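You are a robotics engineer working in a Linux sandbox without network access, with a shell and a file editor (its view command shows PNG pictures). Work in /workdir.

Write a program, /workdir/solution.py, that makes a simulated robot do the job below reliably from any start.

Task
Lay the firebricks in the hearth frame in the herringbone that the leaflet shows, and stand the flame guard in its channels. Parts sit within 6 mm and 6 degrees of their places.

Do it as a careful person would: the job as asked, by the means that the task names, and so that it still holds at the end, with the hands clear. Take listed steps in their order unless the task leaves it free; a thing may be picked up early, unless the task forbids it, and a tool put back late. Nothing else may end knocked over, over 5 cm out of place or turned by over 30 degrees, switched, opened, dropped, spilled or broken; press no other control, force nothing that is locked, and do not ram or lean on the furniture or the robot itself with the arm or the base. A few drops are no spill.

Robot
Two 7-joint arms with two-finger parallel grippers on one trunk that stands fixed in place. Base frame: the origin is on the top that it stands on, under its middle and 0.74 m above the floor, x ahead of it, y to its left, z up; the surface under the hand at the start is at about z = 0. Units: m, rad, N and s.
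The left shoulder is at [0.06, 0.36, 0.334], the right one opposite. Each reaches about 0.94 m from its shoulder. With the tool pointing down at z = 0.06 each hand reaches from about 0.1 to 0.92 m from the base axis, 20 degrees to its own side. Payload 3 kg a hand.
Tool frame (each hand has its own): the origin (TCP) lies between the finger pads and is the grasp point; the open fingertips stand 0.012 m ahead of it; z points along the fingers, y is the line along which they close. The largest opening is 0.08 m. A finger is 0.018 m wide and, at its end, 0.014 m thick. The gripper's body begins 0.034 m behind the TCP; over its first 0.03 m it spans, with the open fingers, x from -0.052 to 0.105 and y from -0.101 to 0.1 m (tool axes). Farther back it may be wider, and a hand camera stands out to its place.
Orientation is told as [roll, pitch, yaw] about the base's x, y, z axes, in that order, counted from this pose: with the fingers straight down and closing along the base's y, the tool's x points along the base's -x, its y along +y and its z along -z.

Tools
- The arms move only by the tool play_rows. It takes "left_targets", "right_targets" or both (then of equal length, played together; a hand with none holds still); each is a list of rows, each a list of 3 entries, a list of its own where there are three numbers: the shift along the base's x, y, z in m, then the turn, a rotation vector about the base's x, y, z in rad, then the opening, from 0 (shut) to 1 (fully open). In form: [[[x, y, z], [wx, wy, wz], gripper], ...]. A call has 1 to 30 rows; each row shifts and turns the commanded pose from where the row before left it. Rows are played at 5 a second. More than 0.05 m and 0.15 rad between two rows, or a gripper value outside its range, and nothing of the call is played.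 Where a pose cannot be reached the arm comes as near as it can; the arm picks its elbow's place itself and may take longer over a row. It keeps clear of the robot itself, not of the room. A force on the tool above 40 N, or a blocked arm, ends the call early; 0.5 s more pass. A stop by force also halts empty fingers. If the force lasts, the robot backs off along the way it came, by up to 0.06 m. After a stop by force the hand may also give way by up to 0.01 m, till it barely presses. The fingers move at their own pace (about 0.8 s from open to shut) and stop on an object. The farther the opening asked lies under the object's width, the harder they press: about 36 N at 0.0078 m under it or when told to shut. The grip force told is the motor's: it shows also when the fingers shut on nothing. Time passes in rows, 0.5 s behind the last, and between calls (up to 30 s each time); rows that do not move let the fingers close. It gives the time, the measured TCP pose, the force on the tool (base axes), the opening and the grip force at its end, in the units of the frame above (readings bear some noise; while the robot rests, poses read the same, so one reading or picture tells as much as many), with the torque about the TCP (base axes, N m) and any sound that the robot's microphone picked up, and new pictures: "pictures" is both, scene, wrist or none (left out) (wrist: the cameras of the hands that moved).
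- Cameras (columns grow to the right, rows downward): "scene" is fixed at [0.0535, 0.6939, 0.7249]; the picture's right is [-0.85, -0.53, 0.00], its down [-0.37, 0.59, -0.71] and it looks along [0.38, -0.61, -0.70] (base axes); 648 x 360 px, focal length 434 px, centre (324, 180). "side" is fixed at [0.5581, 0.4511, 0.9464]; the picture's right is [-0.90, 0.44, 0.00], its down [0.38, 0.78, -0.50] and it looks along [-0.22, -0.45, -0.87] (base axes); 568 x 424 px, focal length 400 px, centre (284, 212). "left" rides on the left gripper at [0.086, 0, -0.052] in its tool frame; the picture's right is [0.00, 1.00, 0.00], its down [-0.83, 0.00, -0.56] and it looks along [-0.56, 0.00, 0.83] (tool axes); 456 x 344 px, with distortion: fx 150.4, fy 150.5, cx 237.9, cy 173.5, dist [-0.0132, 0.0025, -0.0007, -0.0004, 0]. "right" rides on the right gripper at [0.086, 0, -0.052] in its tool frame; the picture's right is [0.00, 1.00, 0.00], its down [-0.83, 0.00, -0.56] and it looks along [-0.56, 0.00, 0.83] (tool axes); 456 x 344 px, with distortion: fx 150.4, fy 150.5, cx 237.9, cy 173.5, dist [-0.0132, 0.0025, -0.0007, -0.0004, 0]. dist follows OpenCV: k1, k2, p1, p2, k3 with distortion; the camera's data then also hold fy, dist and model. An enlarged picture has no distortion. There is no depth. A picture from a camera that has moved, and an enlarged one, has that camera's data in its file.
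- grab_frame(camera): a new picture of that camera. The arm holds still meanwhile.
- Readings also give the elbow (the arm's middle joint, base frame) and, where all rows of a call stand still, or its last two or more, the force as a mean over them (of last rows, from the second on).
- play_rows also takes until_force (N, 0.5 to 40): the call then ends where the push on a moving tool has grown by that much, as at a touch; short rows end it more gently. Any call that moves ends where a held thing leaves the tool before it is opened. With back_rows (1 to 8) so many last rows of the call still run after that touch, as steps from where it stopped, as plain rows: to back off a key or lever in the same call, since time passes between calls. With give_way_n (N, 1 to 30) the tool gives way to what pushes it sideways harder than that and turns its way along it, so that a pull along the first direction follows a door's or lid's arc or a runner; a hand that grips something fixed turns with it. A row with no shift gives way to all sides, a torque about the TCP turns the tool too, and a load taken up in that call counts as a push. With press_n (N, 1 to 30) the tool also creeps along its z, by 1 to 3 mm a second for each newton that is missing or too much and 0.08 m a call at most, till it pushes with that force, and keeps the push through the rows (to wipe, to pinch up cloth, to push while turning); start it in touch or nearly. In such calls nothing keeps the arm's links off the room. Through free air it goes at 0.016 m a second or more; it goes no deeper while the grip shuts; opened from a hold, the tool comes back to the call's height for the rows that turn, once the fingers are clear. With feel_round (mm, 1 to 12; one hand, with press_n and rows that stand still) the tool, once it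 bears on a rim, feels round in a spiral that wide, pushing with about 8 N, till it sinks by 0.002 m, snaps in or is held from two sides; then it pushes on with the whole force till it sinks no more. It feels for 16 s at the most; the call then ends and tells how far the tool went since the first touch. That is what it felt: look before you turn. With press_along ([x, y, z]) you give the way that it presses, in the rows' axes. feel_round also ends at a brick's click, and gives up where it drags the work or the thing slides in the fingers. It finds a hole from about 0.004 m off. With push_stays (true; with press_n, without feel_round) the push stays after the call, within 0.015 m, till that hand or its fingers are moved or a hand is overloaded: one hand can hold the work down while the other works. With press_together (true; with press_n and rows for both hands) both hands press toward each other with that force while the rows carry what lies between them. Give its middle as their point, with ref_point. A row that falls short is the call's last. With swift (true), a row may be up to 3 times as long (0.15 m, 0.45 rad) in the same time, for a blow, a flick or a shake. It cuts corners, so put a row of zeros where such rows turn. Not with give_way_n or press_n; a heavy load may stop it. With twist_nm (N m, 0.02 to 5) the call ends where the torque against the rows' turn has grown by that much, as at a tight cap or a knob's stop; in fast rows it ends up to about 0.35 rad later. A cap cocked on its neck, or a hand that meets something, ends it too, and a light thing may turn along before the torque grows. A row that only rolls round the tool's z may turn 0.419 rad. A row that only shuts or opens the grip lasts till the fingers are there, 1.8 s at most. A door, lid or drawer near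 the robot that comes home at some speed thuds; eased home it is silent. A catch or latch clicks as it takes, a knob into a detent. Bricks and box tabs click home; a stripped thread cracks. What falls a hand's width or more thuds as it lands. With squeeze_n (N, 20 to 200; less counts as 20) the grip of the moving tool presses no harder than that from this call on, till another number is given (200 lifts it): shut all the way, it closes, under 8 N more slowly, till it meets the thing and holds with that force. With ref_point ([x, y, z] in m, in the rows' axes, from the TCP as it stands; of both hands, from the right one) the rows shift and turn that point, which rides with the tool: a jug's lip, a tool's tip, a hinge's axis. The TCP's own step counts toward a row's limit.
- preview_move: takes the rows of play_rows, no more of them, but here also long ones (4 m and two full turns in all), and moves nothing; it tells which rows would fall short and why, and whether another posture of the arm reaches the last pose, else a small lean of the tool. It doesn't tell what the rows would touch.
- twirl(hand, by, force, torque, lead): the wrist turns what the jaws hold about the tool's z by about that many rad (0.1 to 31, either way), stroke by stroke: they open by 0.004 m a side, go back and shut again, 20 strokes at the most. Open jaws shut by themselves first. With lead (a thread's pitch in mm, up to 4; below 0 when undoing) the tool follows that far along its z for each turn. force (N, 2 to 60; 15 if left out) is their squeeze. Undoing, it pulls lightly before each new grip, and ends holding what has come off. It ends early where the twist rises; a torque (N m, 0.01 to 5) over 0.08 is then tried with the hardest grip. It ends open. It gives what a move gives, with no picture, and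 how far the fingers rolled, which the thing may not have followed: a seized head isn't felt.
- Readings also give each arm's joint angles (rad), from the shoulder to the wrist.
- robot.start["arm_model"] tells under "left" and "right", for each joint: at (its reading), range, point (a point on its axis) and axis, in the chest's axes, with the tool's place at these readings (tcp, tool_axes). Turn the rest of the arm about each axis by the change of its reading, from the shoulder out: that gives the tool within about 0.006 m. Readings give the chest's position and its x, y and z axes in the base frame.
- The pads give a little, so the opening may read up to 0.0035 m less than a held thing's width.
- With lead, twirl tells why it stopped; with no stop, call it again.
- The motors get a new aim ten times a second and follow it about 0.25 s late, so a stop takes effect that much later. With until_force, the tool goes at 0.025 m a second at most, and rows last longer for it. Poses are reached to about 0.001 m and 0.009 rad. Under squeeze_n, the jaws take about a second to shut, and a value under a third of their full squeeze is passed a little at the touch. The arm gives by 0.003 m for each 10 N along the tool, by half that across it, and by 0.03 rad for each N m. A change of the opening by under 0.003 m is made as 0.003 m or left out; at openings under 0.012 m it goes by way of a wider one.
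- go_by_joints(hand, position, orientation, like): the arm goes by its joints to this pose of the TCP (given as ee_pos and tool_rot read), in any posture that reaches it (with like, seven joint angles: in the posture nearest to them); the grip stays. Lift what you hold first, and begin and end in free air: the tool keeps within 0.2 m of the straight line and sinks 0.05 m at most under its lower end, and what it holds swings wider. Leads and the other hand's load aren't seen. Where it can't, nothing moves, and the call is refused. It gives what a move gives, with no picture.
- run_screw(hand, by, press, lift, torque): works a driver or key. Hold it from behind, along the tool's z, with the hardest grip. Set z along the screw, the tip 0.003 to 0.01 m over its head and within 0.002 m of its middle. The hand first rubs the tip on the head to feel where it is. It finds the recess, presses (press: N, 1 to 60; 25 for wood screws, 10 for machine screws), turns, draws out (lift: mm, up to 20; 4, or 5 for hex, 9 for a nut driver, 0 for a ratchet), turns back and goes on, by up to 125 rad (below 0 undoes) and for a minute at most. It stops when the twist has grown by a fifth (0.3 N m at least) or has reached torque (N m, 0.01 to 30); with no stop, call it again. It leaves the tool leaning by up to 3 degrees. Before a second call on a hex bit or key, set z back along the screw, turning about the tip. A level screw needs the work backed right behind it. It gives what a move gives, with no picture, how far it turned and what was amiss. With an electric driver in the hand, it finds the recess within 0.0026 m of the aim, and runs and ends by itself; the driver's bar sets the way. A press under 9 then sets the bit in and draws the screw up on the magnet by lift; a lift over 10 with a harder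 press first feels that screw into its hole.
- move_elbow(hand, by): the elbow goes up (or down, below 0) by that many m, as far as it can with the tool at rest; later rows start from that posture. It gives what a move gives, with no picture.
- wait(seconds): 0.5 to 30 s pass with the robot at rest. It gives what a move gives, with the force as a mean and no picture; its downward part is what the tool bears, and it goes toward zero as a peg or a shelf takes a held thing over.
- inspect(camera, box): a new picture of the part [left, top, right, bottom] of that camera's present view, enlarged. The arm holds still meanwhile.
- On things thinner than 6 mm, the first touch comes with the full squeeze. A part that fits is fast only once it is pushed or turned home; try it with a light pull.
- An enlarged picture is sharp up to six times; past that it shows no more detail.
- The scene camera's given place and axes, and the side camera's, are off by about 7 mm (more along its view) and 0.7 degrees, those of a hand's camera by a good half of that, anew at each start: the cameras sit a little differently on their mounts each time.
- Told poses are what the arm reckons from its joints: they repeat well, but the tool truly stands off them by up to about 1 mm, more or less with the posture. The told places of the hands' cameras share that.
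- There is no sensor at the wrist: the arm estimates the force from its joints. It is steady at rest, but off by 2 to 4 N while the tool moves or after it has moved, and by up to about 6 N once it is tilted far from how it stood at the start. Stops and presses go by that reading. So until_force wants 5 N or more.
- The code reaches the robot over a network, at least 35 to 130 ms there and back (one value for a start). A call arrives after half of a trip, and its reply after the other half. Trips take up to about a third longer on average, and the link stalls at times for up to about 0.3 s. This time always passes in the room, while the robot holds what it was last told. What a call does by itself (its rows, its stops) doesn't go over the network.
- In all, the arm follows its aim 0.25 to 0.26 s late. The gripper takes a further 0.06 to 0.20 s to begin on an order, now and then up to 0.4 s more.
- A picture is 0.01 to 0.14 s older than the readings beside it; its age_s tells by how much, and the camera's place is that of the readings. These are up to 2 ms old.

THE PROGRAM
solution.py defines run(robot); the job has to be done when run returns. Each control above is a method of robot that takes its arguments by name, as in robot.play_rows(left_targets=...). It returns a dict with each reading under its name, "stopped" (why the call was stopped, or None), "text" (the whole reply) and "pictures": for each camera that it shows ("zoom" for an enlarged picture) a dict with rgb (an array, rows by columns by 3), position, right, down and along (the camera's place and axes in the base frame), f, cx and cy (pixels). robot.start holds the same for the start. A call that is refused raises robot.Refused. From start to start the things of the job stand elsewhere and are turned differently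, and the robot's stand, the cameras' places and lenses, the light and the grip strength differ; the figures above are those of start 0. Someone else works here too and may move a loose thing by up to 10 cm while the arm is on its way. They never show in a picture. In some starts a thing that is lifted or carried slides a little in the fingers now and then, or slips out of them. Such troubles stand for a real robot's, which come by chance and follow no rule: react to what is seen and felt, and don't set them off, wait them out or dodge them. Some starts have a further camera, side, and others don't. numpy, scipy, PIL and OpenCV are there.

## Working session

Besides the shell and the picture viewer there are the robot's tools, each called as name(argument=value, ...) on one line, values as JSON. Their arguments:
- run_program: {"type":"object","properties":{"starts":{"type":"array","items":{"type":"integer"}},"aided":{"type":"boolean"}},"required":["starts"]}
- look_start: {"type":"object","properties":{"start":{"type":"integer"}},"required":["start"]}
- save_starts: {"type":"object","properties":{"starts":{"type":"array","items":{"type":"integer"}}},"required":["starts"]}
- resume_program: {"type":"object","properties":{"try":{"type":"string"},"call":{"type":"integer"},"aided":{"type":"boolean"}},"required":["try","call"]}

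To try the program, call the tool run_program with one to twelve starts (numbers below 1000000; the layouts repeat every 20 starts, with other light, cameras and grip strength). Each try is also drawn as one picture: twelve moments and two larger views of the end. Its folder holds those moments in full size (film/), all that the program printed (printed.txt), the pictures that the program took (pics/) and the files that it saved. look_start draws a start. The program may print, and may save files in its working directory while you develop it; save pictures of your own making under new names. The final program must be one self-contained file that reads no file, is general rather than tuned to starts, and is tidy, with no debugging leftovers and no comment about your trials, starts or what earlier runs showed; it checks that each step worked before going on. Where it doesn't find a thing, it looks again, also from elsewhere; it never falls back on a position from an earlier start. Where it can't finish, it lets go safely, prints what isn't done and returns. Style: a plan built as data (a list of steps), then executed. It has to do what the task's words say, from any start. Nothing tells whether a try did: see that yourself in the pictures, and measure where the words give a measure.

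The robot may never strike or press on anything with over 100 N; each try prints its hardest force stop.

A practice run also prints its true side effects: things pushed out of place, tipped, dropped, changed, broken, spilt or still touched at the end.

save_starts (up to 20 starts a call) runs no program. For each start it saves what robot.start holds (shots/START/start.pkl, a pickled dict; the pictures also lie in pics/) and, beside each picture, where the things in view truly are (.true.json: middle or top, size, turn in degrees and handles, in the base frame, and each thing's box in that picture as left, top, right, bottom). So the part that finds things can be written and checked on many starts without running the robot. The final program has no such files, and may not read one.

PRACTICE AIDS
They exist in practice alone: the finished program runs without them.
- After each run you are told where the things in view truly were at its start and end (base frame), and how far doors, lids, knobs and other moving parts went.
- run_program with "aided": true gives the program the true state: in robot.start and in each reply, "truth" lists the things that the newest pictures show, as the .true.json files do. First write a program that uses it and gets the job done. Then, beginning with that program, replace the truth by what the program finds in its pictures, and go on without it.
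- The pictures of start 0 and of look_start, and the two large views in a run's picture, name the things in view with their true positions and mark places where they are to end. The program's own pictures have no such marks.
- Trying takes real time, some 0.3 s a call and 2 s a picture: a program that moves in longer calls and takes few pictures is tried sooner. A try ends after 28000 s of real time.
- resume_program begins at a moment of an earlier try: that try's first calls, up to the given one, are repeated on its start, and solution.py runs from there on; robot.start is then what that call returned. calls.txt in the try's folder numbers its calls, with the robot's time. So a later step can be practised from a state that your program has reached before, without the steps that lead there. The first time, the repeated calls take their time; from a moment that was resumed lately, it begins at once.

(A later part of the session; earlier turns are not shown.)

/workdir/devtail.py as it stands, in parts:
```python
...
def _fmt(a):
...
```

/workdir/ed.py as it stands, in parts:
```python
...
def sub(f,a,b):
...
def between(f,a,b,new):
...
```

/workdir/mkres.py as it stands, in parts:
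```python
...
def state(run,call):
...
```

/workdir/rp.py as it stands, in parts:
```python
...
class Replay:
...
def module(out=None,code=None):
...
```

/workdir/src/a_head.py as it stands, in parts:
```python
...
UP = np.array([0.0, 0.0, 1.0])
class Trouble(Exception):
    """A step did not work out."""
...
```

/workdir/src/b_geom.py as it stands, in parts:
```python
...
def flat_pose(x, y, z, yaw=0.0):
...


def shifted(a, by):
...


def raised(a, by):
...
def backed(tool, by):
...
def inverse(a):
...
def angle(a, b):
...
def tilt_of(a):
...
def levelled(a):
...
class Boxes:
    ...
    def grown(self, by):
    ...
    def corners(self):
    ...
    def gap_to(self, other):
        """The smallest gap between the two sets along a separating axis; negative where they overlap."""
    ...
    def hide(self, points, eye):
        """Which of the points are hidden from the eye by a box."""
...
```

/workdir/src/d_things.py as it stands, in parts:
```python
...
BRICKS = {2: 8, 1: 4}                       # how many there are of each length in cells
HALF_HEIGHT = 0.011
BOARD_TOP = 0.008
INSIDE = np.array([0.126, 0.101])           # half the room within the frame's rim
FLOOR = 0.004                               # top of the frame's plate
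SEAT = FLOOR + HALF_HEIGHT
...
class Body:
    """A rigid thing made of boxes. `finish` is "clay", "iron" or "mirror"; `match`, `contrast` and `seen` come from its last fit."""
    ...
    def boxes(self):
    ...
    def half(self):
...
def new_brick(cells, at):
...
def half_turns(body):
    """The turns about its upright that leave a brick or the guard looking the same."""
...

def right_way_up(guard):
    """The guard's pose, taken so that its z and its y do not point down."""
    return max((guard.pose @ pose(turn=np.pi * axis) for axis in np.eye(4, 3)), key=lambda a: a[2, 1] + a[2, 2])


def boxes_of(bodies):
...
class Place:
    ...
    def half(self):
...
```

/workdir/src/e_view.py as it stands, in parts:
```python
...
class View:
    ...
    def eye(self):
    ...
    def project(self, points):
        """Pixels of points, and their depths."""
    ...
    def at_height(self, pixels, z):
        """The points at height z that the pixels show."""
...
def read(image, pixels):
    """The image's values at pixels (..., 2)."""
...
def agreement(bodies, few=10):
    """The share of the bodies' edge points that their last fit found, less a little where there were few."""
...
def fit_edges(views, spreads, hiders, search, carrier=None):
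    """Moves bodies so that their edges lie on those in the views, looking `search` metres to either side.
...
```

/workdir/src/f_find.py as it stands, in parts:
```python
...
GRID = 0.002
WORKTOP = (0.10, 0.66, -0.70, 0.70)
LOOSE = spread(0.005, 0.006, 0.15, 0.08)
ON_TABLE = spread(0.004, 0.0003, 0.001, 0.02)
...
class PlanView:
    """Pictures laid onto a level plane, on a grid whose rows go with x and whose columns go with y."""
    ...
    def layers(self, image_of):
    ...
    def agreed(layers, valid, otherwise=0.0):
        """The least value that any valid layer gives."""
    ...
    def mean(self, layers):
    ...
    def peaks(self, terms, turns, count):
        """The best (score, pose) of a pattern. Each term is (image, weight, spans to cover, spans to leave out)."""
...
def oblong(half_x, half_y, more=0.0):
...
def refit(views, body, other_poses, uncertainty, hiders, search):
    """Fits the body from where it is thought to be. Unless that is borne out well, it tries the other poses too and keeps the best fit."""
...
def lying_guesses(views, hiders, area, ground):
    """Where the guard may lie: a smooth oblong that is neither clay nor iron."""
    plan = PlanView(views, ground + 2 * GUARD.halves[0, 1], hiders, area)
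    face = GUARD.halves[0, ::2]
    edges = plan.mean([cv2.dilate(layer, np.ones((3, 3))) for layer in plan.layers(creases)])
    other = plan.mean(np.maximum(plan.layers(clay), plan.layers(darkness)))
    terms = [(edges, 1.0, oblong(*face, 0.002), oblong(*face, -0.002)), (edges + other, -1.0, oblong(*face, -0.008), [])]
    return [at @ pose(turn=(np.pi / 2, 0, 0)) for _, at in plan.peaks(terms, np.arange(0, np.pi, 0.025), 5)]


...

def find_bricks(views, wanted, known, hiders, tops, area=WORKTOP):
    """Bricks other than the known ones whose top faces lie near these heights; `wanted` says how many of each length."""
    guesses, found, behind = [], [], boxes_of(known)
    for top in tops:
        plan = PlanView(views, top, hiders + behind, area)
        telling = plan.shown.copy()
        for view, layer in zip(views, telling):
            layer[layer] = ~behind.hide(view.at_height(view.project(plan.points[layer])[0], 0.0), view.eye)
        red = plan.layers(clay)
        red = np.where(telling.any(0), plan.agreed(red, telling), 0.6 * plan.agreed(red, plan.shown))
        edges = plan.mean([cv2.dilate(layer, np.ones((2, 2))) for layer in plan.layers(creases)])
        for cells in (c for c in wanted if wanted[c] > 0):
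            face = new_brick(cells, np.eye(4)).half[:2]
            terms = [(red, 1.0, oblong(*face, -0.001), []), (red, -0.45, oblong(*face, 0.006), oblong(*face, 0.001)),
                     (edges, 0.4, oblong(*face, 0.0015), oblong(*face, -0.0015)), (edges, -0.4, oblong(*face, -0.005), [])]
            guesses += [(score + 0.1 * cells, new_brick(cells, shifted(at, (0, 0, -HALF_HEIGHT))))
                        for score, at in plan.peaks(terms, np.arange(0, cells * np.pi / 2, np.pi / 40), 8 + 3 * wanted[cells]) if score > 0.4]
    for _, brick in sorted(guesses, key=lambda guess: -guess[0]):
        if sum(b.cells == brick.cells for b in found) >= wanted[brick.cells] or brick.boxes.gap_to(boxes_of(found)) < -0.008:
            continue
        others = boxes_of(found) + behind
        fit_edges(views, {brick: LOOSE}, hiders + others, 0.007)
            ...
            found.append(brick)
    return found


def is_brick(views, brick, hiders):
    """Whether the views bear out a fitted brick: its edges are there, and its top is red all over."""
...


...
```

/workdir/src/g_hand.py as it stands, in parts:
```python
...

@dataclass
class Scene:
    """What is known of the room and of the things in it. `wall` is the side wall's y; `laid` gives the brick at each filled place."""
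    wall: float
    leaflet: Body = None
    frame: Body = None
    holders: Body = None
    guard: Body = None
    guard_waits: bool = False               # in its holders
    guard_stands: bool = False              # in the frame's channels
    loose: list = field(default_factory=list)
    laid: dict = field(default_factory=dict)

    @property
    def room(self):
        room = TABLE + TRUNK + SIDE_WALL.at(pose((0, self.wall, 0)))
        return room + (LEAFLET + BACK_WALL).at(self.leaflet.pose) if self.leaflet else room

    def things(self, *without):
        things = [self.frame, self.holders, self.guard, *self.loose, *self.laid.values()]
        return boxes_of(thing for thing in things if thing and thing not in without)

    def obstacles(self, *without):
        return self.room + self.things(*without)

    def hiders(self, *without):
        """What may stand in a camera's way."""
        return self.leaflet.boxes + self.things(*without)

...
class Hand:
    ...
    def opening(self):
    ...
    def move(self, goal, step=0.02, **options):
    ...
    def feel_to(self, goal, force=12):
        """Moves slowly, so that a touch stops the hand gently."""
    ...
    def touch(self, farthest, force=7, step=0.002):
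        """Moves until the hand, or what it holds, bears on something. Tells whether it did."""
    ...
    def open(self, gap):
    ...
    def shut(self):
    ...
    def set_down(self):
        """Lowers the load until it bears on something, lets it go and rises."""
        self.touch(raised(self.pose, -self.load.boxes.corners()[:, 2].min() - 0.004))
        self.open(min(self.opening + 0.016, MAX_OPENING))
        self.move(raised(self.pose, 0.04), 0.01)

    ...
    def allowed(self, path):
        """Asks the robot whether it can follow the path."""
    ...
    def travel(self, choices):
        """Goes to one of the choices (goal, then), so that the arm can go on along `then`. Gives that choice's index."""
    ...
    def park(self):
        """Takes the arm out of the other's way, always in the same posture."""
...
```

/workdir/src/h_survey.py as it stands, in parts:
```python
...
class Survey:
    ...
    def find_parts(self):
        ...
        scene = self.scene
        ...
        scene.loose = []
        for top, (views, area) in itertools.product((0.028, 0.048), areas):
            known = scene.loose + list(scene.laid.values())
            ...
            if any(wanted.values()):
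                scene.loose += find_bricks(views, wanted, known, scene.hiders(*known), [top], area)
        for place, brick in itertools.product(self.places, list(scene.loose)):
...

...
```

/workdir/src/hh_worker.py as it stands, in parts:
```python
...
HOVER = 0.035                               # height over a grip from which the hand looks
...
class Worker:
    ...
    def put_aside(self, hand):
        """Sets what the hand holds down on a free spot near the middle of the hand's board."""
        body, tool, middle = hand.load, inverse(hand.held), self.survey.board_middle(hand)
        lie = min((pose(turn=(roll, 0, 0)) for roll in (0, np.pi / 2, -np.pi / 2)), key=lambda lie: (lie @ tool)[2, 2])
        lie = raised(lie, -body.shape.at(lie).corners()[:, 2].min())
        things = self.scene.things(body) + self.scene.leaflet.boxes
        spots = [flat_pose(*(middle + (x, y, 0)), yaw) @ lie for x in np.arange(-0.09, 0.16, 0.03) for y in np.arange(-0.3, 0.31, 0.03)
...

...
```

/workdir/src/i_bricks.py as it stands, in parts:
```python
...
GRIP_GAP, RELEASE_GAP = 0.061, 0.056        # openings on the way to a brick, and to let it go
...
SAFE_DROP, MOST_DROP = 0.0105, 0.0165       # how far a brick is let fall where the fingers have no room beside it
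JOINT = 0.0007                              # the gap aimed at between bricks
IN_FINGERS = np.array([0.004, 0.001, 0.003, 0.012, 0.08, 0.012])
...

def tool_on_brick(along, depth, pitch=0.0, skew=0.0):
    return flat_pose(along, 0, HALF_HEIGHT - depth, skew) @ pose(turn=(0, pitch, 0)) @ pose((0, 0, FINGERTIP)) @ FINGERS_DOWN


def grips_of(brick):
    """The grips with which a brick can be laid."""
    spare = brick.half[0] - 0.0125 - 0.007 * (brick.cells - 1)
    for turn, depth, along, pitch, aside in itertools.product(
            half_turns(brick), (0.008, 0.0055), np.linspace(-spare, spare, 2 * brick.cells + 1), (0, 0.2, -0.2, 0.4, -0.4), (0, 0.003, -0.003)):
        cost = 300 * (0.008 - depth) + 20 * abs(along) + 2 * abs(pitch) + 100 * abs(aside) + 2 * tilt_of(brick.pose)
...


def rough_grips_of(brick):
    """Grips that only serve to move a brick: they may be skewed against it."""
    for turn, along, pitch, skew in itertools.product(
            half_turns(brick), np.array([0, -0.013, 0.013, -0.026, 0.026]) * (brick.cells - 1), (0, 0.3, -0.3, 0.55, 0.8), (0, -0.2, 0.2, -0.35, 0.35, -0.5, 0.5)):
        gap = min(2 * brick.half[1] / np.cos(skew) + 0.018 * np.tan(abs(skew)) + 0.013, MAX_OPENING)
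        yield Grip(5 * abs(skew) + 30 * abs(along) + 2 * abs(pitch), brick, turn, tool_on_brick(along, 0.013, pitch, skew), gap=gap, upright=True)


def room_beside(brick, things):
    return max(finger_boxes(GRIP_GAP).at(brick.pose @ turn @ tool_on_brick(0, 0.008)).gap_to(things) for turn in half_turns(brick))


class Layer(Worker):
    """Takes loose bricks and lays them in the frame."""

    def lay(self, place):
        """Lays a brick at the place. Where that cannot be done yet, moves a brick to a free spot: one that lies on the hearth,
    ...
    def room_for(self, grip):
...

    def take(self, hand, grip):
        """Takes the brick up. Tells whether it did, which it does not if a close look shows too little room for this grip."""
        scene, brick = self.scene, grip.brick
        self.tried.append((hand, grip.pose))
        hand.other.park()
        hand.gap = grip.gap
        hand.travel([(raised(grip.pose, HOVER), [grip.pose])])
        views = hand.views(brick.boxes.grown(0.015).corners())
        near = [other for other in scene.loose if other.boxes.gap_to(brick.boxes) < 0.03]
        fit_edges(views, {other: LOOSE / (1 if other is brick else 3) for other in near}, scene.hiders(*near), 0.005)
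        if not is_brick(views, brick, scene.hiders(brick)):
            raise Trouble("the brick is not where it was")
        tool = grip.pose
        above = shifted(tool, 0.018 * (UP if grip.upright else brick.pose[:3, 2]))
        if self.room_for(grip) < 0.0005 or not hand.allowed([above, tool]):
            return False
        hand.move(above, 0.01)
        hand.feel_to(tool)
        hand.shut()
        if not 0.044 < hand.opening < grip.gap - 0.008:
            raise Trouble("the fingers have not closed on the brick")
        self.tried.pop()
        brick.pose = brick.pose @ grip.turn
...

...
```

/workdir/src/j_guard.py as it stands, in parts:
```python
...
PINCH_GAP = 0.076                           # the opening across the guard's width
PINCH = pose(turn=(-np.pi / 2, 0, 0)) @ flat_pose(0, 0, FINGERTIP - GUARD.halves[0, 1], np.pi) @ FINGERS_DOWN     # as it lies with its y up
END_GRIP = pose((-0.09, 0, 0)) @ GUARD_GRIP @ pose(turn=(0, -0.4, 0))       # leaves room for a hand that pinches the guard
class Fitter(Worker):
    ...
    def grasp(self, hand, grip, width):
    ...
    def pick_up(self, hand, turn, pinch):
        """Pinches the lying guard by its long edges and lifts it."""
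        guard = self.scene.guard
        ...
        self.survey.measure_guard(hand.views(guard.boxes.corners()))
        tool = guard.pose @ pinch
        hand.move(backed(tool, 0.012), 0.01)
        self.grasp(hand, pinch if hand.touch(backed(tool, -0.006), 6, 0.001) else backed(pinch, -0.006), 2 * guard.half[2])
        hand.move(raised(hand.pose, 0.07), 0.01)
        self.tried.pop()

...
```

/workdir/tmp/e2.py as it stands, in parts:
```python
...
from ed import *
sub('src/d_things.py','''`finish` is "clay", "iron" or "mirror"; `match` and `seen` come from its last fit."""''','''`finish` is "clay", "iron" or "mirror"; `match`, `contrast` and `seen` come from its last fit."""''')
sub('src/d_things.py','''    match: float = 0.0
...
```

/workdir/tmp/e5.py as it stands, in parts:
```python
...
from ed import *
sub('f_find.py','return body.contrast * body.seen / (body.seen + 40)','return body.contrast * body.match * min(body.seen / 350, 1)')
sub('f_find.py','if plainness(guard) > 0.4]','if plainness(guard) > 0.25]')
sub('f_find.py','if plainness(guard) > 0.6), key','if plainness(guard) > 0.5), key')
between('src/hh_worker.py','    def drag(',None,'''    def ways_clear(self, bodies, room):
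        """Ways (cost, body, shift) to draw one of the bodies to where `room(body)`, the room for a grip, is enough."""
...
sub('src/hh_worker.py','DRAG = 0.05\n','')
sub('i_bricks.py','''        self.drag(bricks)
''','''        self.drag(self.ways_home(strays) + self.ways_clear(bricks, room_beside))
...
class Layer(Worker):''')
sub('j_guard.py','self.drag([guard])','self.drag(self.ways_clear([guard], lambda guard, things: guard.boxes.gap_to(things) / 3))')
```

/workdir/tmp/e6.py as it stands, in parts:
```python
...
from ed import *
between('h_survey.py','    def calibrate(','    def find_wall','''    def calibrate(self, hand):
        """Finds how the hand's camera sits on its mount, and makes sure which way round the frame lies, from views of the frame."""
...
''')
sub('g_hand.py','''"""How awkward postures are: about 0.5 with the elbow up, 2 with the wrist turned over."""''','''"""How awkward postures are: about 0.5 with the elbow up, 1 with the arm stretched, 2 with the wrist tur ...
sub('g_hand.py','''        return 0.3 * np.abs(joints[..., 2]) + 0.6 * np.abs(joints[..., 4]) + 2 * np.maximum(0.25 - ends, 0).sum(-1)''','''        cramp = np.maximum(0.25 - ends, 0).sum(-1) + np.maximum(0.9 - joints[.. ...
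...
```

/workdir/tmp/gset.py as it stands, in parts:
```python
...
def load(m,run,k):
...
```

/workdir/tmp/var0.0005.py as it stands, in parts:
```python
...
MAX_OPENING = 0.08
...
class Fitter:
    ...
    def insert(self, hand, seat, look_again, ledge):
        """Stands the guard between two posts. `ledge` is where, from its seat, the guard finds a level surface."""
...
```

View /workdir/tmp/m.png

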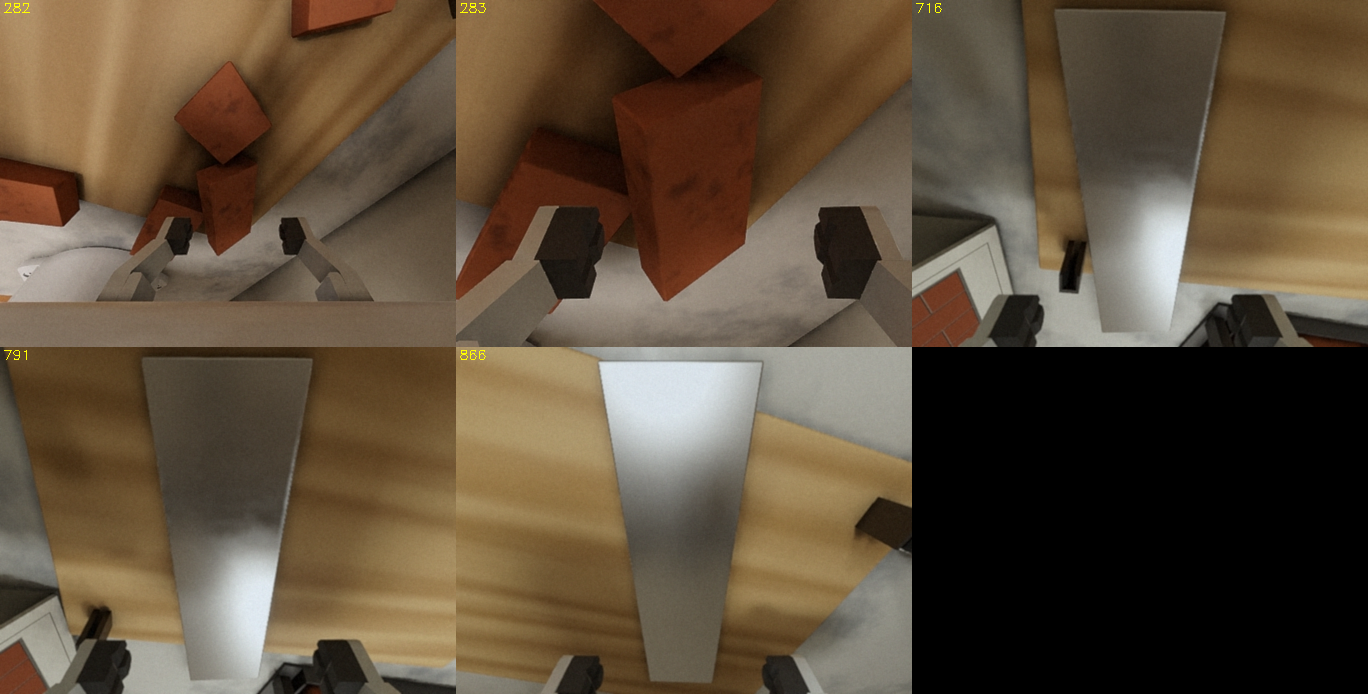

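```bash
cd /workdir && sed -n 1,66p src/b_geom.py | grep -A7 "def levelled\|def backed\|def tool_pose\|def pose"; cat tmp/p3.py tmp/pdrop.tpl | head -40; grep -h "bring TROUBLE\|no way" runs/032_start59/out.txt | head; grep -B6 "finds no way" runs/032_start59/out.txt | head -8 | cut -c1-220;  grep -v "is_seated\|swing True\|follow_hearth\|check_hold\|^      \|find_frame\|lay TROUBLE\|find_parts\|^ [0-9]" runs/032_start55/out.txt | awk '/DROP.*mirror/{p=1} p' | cut -c1-200 | head -20
```

```text
def pose(position=(0, 0, 0), turn=(0, 0, 0)):
    """The pose with this position and rotation vector."""
    result = np.eye(4)
    result[:3, :3] = cv2.Rodrigues(np.array(turn, float))[0]
    result[:3, 3] = position
    return result


--
def backed(tool, by):
    return tool @ pose((0, 0, -by))


def inverse(a):
    result = np.eye(4)
    result[:3, :3] = a[:3, :3].T
    result[:3, 3] = -a[:3, :3].T @ a[:3, 3]
--
def levelled(a):
    return flat_pose(*a[:3, 3], yaw_of(a))

def run(robot):
    job=Job(robot); job.hands[1].park(); job.scene.guard_waits=False; job.scene.guard.pose=flat_pose(0.3085,-0.3613,0.0084,1.55)@pose(turn=(1.55,0,0)); job.fitter.stand(); job.withdraw()

_DROPS=@DROPS@; _T=[0.0]; TRIES=@TRIES@
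_follow=Hand.follow
def _f(s,path,**o):
    if not (s.load and s.load is s.scene.guard): _T[0]=_T[0]*any(h.load for h in (s,s.other))
    elif _DROPS:
        for k,(a,b) in enumerate(zip([s.pose]+path,path)):
            _T[0]+=distance(a,b)*1000
            if _T[0]>_DROPS[0]:
                _DROPS.pop(0); _T[0]=0.0; _follow(s,path[:k+1],**o); P('DROP at',_fmt(s.load.pose))
                s.open(s.opening+0.012); s.shut(); raise Trouble('dropped on purpose')
    _follow(s,path,**o)
Hand.follow=_f
[272] bring TROUBLE dropped
[403] bring TROUBLE dropped
[484] bring TROUBLE the right arm finds no way
[484] lay TROUBLE the right arm finds no way
[465] lay ==== the long brick at column 4, row 4
[465] choose right cost 1.87 room 11.8 brick (210.8,337.7,19.8 y-166.6 t9.1) tool (-4.7,0.0,16.6 y180.0 t22.9) aside 0 8s
[469] swing True left -> [-0.1 -0.7  0.1  2.4  0.   1.4 -0. ] off 0.008 9s
[473] swing True right -> [ 0.6  1.5  1.4  1.2 -1.1  1.5 -1.6] off 0.068 7s
[482] take True opening 0.0482 q[ 0.6  1.4  1.2  1.2 -1.   1.4 -1.7] 26s
[484] check_hold tool-in-brick (-7.3,0.5,17.0 y179.6 t34.1) 2(212.6,339.0,52.2 y-166.0 t19.3) m1.00/245 err[0.6 1.  0.2] 0.0/1.3 3s
[484] bring TROUBLE the right arm finds no way
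[484] lay TROUBLE the right arm finds no way
[594] DROP at (397.2,-56.3,83.4 y88.7 t0.5) mirror
[625] find_guard (302.8,-212.3,12.1 y178.5 t75.6) m0.87/592 err[-106.2 -117.3  -17.9] 0.5/75.6 waits False truth [([0.409, -0.095, 0.03], -92.0, 0, [0.0, 0.06])] 90s
[628] touch False short [0.2 0.3 1.8] F[2.8, -0.4, -0.9] None 3s
[628] drag TROUBLE it is not where it was
[662] find_guard (386.0,-487.4,38.0 y177.0 t0.6) m0.82/260 err[ -23.  -392.4    8. ] -1.0/0.6 waits True truth [([0.409, -0.095, 0.03], -92.0, 0, [0.0, 0.06])] 19s
[668] measure_guard TROUBLE the guard is not where it was
[668] take TROUBLE the guard is not where it was
[697] find_guard (405.9,-123.4,29.9 y89.7 t2.0) m0.79/517 err[ -3.1 -28.4  -0.1] 1.7/2.0 waits False truth [([0.409, -0.095, 0.03], -92.0, 0, [0.0, 0.06])] 235s
[703] measure_guard (408.8,-95.2,29.4 y-91.4 t0.3) m0.99/402 err[-0.2 -0.2 -0.6] 0.6/0.3 waits False 1s
[713] grasp right 0.0029 (408.4,-96.2,48.3 y-91.1 t0.4) F[1.2, 1.3, -0.4] 1s
[714] take right 0.0029 (408.3,-94.6,78.2 y88.4 t0.3) m0.99/402 err[ 0.3 -1.6 -0.8] 0.4/-0.7 q[ 0.1  0.2  0.5  2.6 -0.2  0.4 -0.7] 39s
[723] STOP play_rows stopped in row 14 (right hand): the force on the tool changed by as much as was asked; the commanded pose now lies on the row's line, as far along as the tool got
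[723] touch True short [ 0.5  0.2 13.3] F[-0.3, -0.6, -2.0] (356.4,-55.3,55.4 y88.8 t0.3) m0.99/402 err[ 0.4 -1.3 -0.6] -0.2/0.3 4s
[723] square (0.0,0.0,18.3 y180.0 t0.0) (356.4,-55.3,55.4 y88.8 t0.3) m0.99/402 err[ 0.4 -1.3 -0.6] -0.2/0.3 11s
[730] STOP play_rows stopped in row 13 (right hand): the force on the tool changed by as much as was asked; the commanded pose now lies on the row's line, as far along as the tool got
[730] touch True short [ 0.2 -6.   0.8] F[1.3, -0.2, -3.3] (396.1,-55.9,58.4 y88.6 t3.1) m0.99/402 err[ 0.1 -1.9  0.4] -0.4/0.1 5s
[735] touch False short [0.2 0.7 0.8] F[2.9, -0.4, 1.9] (396.0,-57.6,34.0 y88.7 t0.1) m0.99/402 err[-0.  -1.6 -0. ] 0.7/0.1 4s
[735] let_in (-1.1,-0.2,-0.2 y-0.0 t0.2) (396.0,-57.6,34.0 y88.7 t0.1) m0.99/402 err[-0.  -1.6 -0. ] 0.7/0.1 24s
[742] guard_stands True off (-0.1,-0.5,-0.9 y180.0 t0.1) (395.3,-56.3,33.3 y88.7 t0.1) m0.99/268 err[-0.7 -0.3 -0.7] 0.7/0.1 5s
```

```bash
cd /workdir && cp -r src tmp/src_bak1 && cat > tmp/e7.py <<'EOF'
import sys; sys.path.insert(0,'.')
from ed import *
sub('d_things.py','BOARD_TOP = 0.008\n','''BOARD_TOP = 0.008
FLAT, ON_SIDE = np.eye(4), pose(turn=(np.pi / 2, 0, 0))
''')
sub('d_things.py','def right_way_up(','''def resting(body, at, ground):
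    """The pose `at`, raised or lowered so that the body's lowest corner is on the ground."""
    return raised(at, ground - body.shape.at(at).corners()[:, 2].min())


def right_way_up(''')
between('f_find.py','def find_bricks','def is_brick','''def find_bricks(views, wanted, known, hiders, lie, top, area):
    """Bricks other than the known ones that lie flat or on a side, with their tops near this height; `wanted` says how many of each length."""
    guesses, found, behind = [], [], boxes_of(known)
    plan = PlanView(views, top, hiders + behind, area)
    telling = plan.shown.copy()
    for view, layer in zip(views, telling):
        layer[layer] = ~behind.hide(view.at_height(view.project(plan.points[layer])[0], 0.0), view.eye)
    red = plan.layers(clay)
    red = np.where(telling.any(0), plan.agreed(red, telling), 0.6 * plan.agreed(red, plan.shown))
    edges = plan.mean([cv2.dilate(layer, np.ones((2, 2))) for layer in plan.layers(creases)])
    for cells in (c for c in wanted if wanted[c] > 0):
        *face, half_height = new_brick(cells, lie).boxes.corners().max(0)
        terms = [(red, 1.0, oblong(*face, -0.001), []), (red, -0.45, oblong(*face, 0.006), oblong(*face, 0.001)),
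                 (edges, 0.4, oblong(*face, 0.0015), oblong(*face, -0.0015)), (edges, -0.4, oblong(*face, -0.005), [])]
        turns = np.arange(0, np.pi / 2 if np.isclose(*face) else np.pi, np.pi / 40)
        guesses += [(score + 0.1 * cells, new_brick(cells, raised(at, -half_height) @ lie))
                    for score, at in plan.peaks(terms, turns, 8 + 3 * wanted[cells]) if score > 0.4]
    for _, brick in sorted(guesses, key=lambda guess: -guess[0]):
        if sum(b.cells == brick.cells for b in found) >= wanted[brick.cells] or brick.boxes.gap_to(boxes_of(found)) < -0.008:
            continue
        others = boxes_of(found) + behind
        fit_edges(views, {brick: LOOSE}, hiders + others, 0.007)
        if is_brick(views, brick, hiders + others) and brick.boxes.gap_to(others) > -0.005:
            found.append(brick)
    for brick in found:
        try_rolling(views, brick, hiders + boxes_of(other for other in found if other is not brick))
    return found


def try_rolling(views, brick, hiders):
    """Where a brick's fit leaves a doubt, tries how it fits leaning or on a side, and keeps that if it is clearly better."""
    if brick.match < 0.95:
        level, other = levelled(brick.pose), replace(brick)
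        rolled = [level @ turn @ pose(turn=(roll, 0, 0)) for turn in half_turns(brick) for roll in (0.5, 1.0, 1.5)]
        refit(views, other, [resting(brick, at, 0.004) for at in (level, *rolled)], LOOSE, hiders, 0.01)
        if agreement([other]) > agreement([brick]) + 0.04:
            vars(brick).update(vars(other))


''')
sub('f_find.py','WORKTOP = (0.10, 0.66, -0.70, 0.70)\n','WORKTOP = (0.10, 0.66, -0.70, 0.70)\n')
sub('f_find.py','return [at @ pose(turn=(np.pi / 2, 0, 0)) for','return [at @ ON_SIDE for')
sub('h_survey.py','for top, (views, area) in itertools.product((0.028, 0.048), areas):','for (lie, top), (views, area) in itertools.product(((FLAT, 0.028), (FLAT, 0.048), (ON_SIDE, 0.053)), areas):')
sub('h_survey.py','scene.hiders(*known), [top], area)','scene.hiders(*known), lie, top, area)')
# put aside
sub('src/hh_worker.py','''        """Sets what the hand holds down on a free spot near the middle of the hand's board."""''','''        """Sets what the hand holds down on a free spot near the middle of the hand's board.

        A brick that is held by its faces is set down leaning, so that it settles flat.
        """''')
sub('src/hh_worker.py','''        lie = min((pose(turn=(roll, 0, 0)) for roll in (0, np.pi / 2, -np.pi / 2)), key=lambda lie: (lie @ tool)[2, 2])
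        lie = raised(lie, -body.shape.at(lie).corners()[:, 2].min())
''','''        roll = np.pi / 2 if body is self.scene.guard else 1.03
        lie = resting(body, min((pose(turn=(sign * roll, 0, 0)) for sign in (0, -1, 1)), key=lambda lie: (lie @ tool)[2, 2]), 0.0)
''')
sub('g_hand.py','''        self.open(min(self.opening + 0.016, MAX_OPENING))
        self.move(raised(self.pose, 0.04), 0.01)''','''        self.open(min(self.opening + 0.016, MAX_OPENING))
        self.move(backed(self.pose, 0.04), 0.01)''')
sub('g_hand.py','lets it go and rises.','lets it go and backs away.')
between('i_bricks.py','@dataclass\nclass Grip','def tool_on_brick','''@dataclass
class Grip:
    """How to take a brick: `turn` makes the fingers close along its y, `tool` is the tool's pose in that frame, `gap` the opening.

    The hand comes down `aside` of the middle. An `upright` grip takes no notice of the brick's tilt.
    A grip `by_faces` is for a brick that stands on a side.
    """
    cost: float
    brick: Body
    turn: np.ndarray
    tool: np.ndarray
    aside: float = 0.0
    gap: float = GRIP_GAP
    upright: bool = False
    by_faces: bool = False

    @property
    def pose(self):
        turned = self.brick.pose @ self.turn
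        return (levelled(turned) if self.upright else turned) @ pose((0, self.aside, 0)) @ self.tool

    @property
    def approach(self):
        """The pose from which the fingers go straight down the brick's sides."""
        return shifted(self.pose, 0.018 * (UP if self.upright else (self.brick.pose @ self.turn)[:3, 1 if self.by_faces else 2]))


''')
sub('i_bricks.py','''    """The grips with which a brick can be laid."""
''','''    """The grips with which a brick can be laid."""
    if tilt_of(brick.pose) > STEEP:
        return
''')
between('i_bricks.py','def rough_grips_of','def room_beside','''def rough_grips_of(brick):
    """Grips that only serve to move a brick. They may be skewed against it, and they reach below the edges of one that leans."""
    for turn, along, pitch in itertools.product(
            half_turns(brick), np.array([0, -0.013, 0.013, -0.026, 0.026]) * (brick.cells - 1), (0, 0.3, -0.3, 0.55, 0.8)):
        cost, lean = 30 * abs(along) + 2 * abs(pitch), (brick.pose @ turn)[2, 1]
        if lean > np.sin(STEEP - 0.1):
            for yaw in (0, np.pi):
                tool = inverse(ON_SIDE) @ flat_pose(0, 0, 0, yaw) @ tool_on_brick(along, 0.004, pitch)
                yield Grip(cost, brick, turn, tool, gap=0.04, by_faces=True)
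        for skew in (0, -0.2, 0.2, -0.35, 0.35, -0.5, 0.5) * int(tilt_of(brick.pose) < STEEP):
            gap = min(2 * brick.half[1] / np.cos(skew) + 0.018 * np.tan(abs(skew)) + 0.013 + 0.01 * abs(lean), MAX_OPENING)
            tool = tool_on_brick(along, max(0.013, 0.006 + 0.026 * abs(lean)), pitch, skew)
            yield Grip(cost + 5 * abs(skew), brick, turn, tool, gap=gap, upright=True)


''')
sub('i_bricks.py','JOINT = 0.0007  ','STEEP = 0.85                                # the tilt from which a brick counts as standing on a side\nJOINT = 0.0007  ')
between('i_bricks.py','    def take(self, hand, grip)','        self.tried.pop()','''    def take(self, hand, grip):
        """Takes the brick up. Tells whether it did, which it does not if a close look shows that this grip will not do."""
        scene, brick = self.scene, grip.brick
        self.tried.append((hand, grip.pose))
        hand.other.park()
        hand.gap = grip.gap
        hand.travel([(raised(grip.pose, HOVER), [grip.pose])])
        views, expected = hand.views(brick.boxes.grown(0.015).corners()), brick.pose
        near = [other for other in scene.loose if other.boxes.gap_to(brick.boxes) < 0.03]
        fit_edges(views, {other: LOOSE / (1 if other is brick else 3) for other in near}, scene.hiders(*near), 0.005)
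        try_rolling(views, brick, scene.hiders(brick))
        if not is_brick(views, brick, scene.hiders(brick)):
            raise Trouble("the brick is not where it was")
        if angle(brick.pose, expected) > 0.25 or self.room_for(grip) < 0.0005 or not hand.allowed([grip.approach, grip.pose]):
            return False
        hand.move(grip.approach, 0.01)
        hand.feel_to(grip.pose)
        hand.shut()
        if not 2 * brick.half[2 if grip.by_faces else 1] - 0.005 < hand.opening < grip.gap - 0.008:
            raise Trouble("the fingers have not closed on the brick")
''')
sub('j_guard.py','''        tool = guard.pose @ pinch
        hand.move(backed(tool, 0.012), 0.01)
        self.grasp(hand, pinch if hand.touch(backed(tool, -0.006), 6, 0.001) else backed(pinch, -0.006), 2 * guard.half[2])
''','''        if guard.pose[2, 1] > np.cos(0.08):
            guard.pose = levelled(guard.pose) @ ON_SIDE
        tool = guard.pose @ pinch
        hand.move(backed(tool, 0.012), 0.01)
        if hand.touch(backed(tool, -0.006), 6, 0.001):
            hand.move(backed(hand.pose, -0.004))
        else:
            pinch = backed(pinch, -0.006)
        self.grasp(hand, pinch, 2 * guard.half[2])
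''')
sub('j_guard.py','PINCH = pose(turn=(-np.pi / 2, 0, 0)) @','PINCH = inverse(ON_SIDE) @')
sub('j_guard.py','"""Pinches the lying guard by its long edges and lifts it."""','"""Pinches the lying guard by its long edges, with the fingertips pressed on the ground, and lifts it."""')
EOF
python tmp/e7.py && cat > tmp/t76.py <<'EOF'
import sys; sys.path.insert(0,'/workdir'); sys.path.insert(0,'/workdir/tmp')
import numpy as np, rp, gset, mkres, time, re
from multiprocessing import Pool
def job(c):
    run,k=c; m=rp.module(); sc,areas=gset.load(m,run,k); S=mkres.state(run,66); R=rp.Replay('runs/'+run)
    T={}
    for i in [i for i in range(k) if R.log[i][0]=='inspect'][-12:]:
        for t in R.log[i][2]['truth']:
            if 'firebrick' in t['name'] and 'leaf' not in t['name']: T[tuple(t['centre'])]=t
    sc.laid={p:b for p,b in sc.laid.items() if any(np.linalg.norm(b.position-c)<0.004 and (t['name'][0]=='l')==(b.cells==2) for c,t in T.items())}
    sc.guard=m.Body(m.GUARD,np.array(S['bodies']['guard']),'mirror'); t0=time.process_time()
    for (lie,top),(views,area) in m.itertools.product(((m.FLAT,0.028),(m.FLAT,0.048),(m.ON_SIDE,0.053)),areas):
        known=sc.loose+list(sc.laid.values()); wanted={c:n-sum(b.cells==c for b in known) for c,n in m.BRICKS.items()}
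        if any(wanted.values()): sc.loose+=m.find_bricks(views,wanted,known,sc.hiders(*known),lie,top,area)
    out=[f'{run} {k} laid {len(sc.laid)} loose {len(sc.loose)} {time.process_time()-t0:.0f}s']
    for b in sc.loose:
        c,t=min(T.items(),key=lambda ct:np.linalg.norm(b.position-ct[0])); d=np.linalg.norm(b.position-c)*1000; e=np.degrees(m.tilt_of(b.pose))
        if d>3.5 or t['tilt']>10 or abs(e-t['tilt'])>6: out.append(f"     {m._fmt(b.pose)} m{b.match:.2f} d{d:.1f} true tilt {t['tilt']}")
    return '\n'.join(out)
if __name__=='__main__':
    C=[('031_start51',280)]+[('032_start57',k) for k in (229,284,370,436,471,516)]+[(r,int(re.search(r'\[(\d+)\] find_parts',open(f'runs/{r}/out.txt').read())[1])) for r in ('028_start42','028_start46','028_start47','028_start48')]
    for r in ('031_start51','032_start57'): mkres.state(r,66)
    with Pool(2) as p:
        for r in p.imap(job,C): print(r,flush=True)
EOF
time OMP_NUM_THREADS=1 python tmp/t76.py
```

```text
031_start51 280 laid 6 loose 6 4s
     (292.8,-431.5,30.3 y35.5 t29.0) m0.97 d1.6 true tilt 31
032_start57 229 laid 4 loose 8 3s
     (277.2,-184.6,21.4 y-6.8 t31.9) m0.99 d0.6 true tilt 29
032_start57 284 laid 4 loose 7 11s
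     (302.1,-198.5,24.4 y-6.6 t89.2) m0.77 d24.3 true tilt 90
032_start57 370 laid 5 loose 7 4s
     (277.8,-195.1,24.0 y173.2 t89.5) m1.00 d0.9 true tilt 90
032_start57 436 laid 6 loose 6 3s
     (277.7,-195.1,24.0 y173.3 t89.3) m0.99 d0.9 true tilt 90
032_start57 471 laid 6 loose 6 4s
     (277.7,-194.1,24.5 y173.5 t89.6) m1.00 d2.0 true tilt 90
032_start57 516 laid 6 loose 6 3s
     (277.8,-195.2,24.2 y173.2 t89.5) m0.99 d0.8 true tilt 90
028_start42 64 laid 0 loose 12 4s
028_start46 64 laid 0 loose 12 5s
028_start47 64 laid 0 loose 12 4s
     (546.4,289.5,16.6 y78.3 t9.8) m0.97 d0.8 true tilt 13
028_start48 64 laid 0 loose 12 4s
real	1m9.056s
user	1m32.499s
sys	0m1.302s
```

```bash
cd /workdir && ls && wc -l src/*.py && ls runs | tail -20
```

```text
build.py
calls.py
devtail.py
drop.sh
dv.py
ed.py
hooks.py
lib0.py
mkres.py
mont.py
pics
rp.py
runs
sc.py
shots
solution.py
src
src_v1
st.py
start0
tmp
truth20.pkl
    28 src/a_head.py
   149 src/b_geom.py
   159 src/c_arm.py
   124 src/d_things.py
   214 src/e_view.py
   252 src/f_find.py
   307 src/g_hand.py
   228 src/h_survey.py
    74 src/hh_worker.py
   295 src/i_bricks.py
   187 src/j_guard.py
    90 src/k_run.py
  2107 total
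028_start42
028_start46
028_start47
028_start48
029_start46
030_start47
031_start49
031_start50
031_start51
031_start52
031_start53
031_start54
032_start49
032_start55
032_start56
032_start57
032_start58
032_start59
032_start60
032_start61
```

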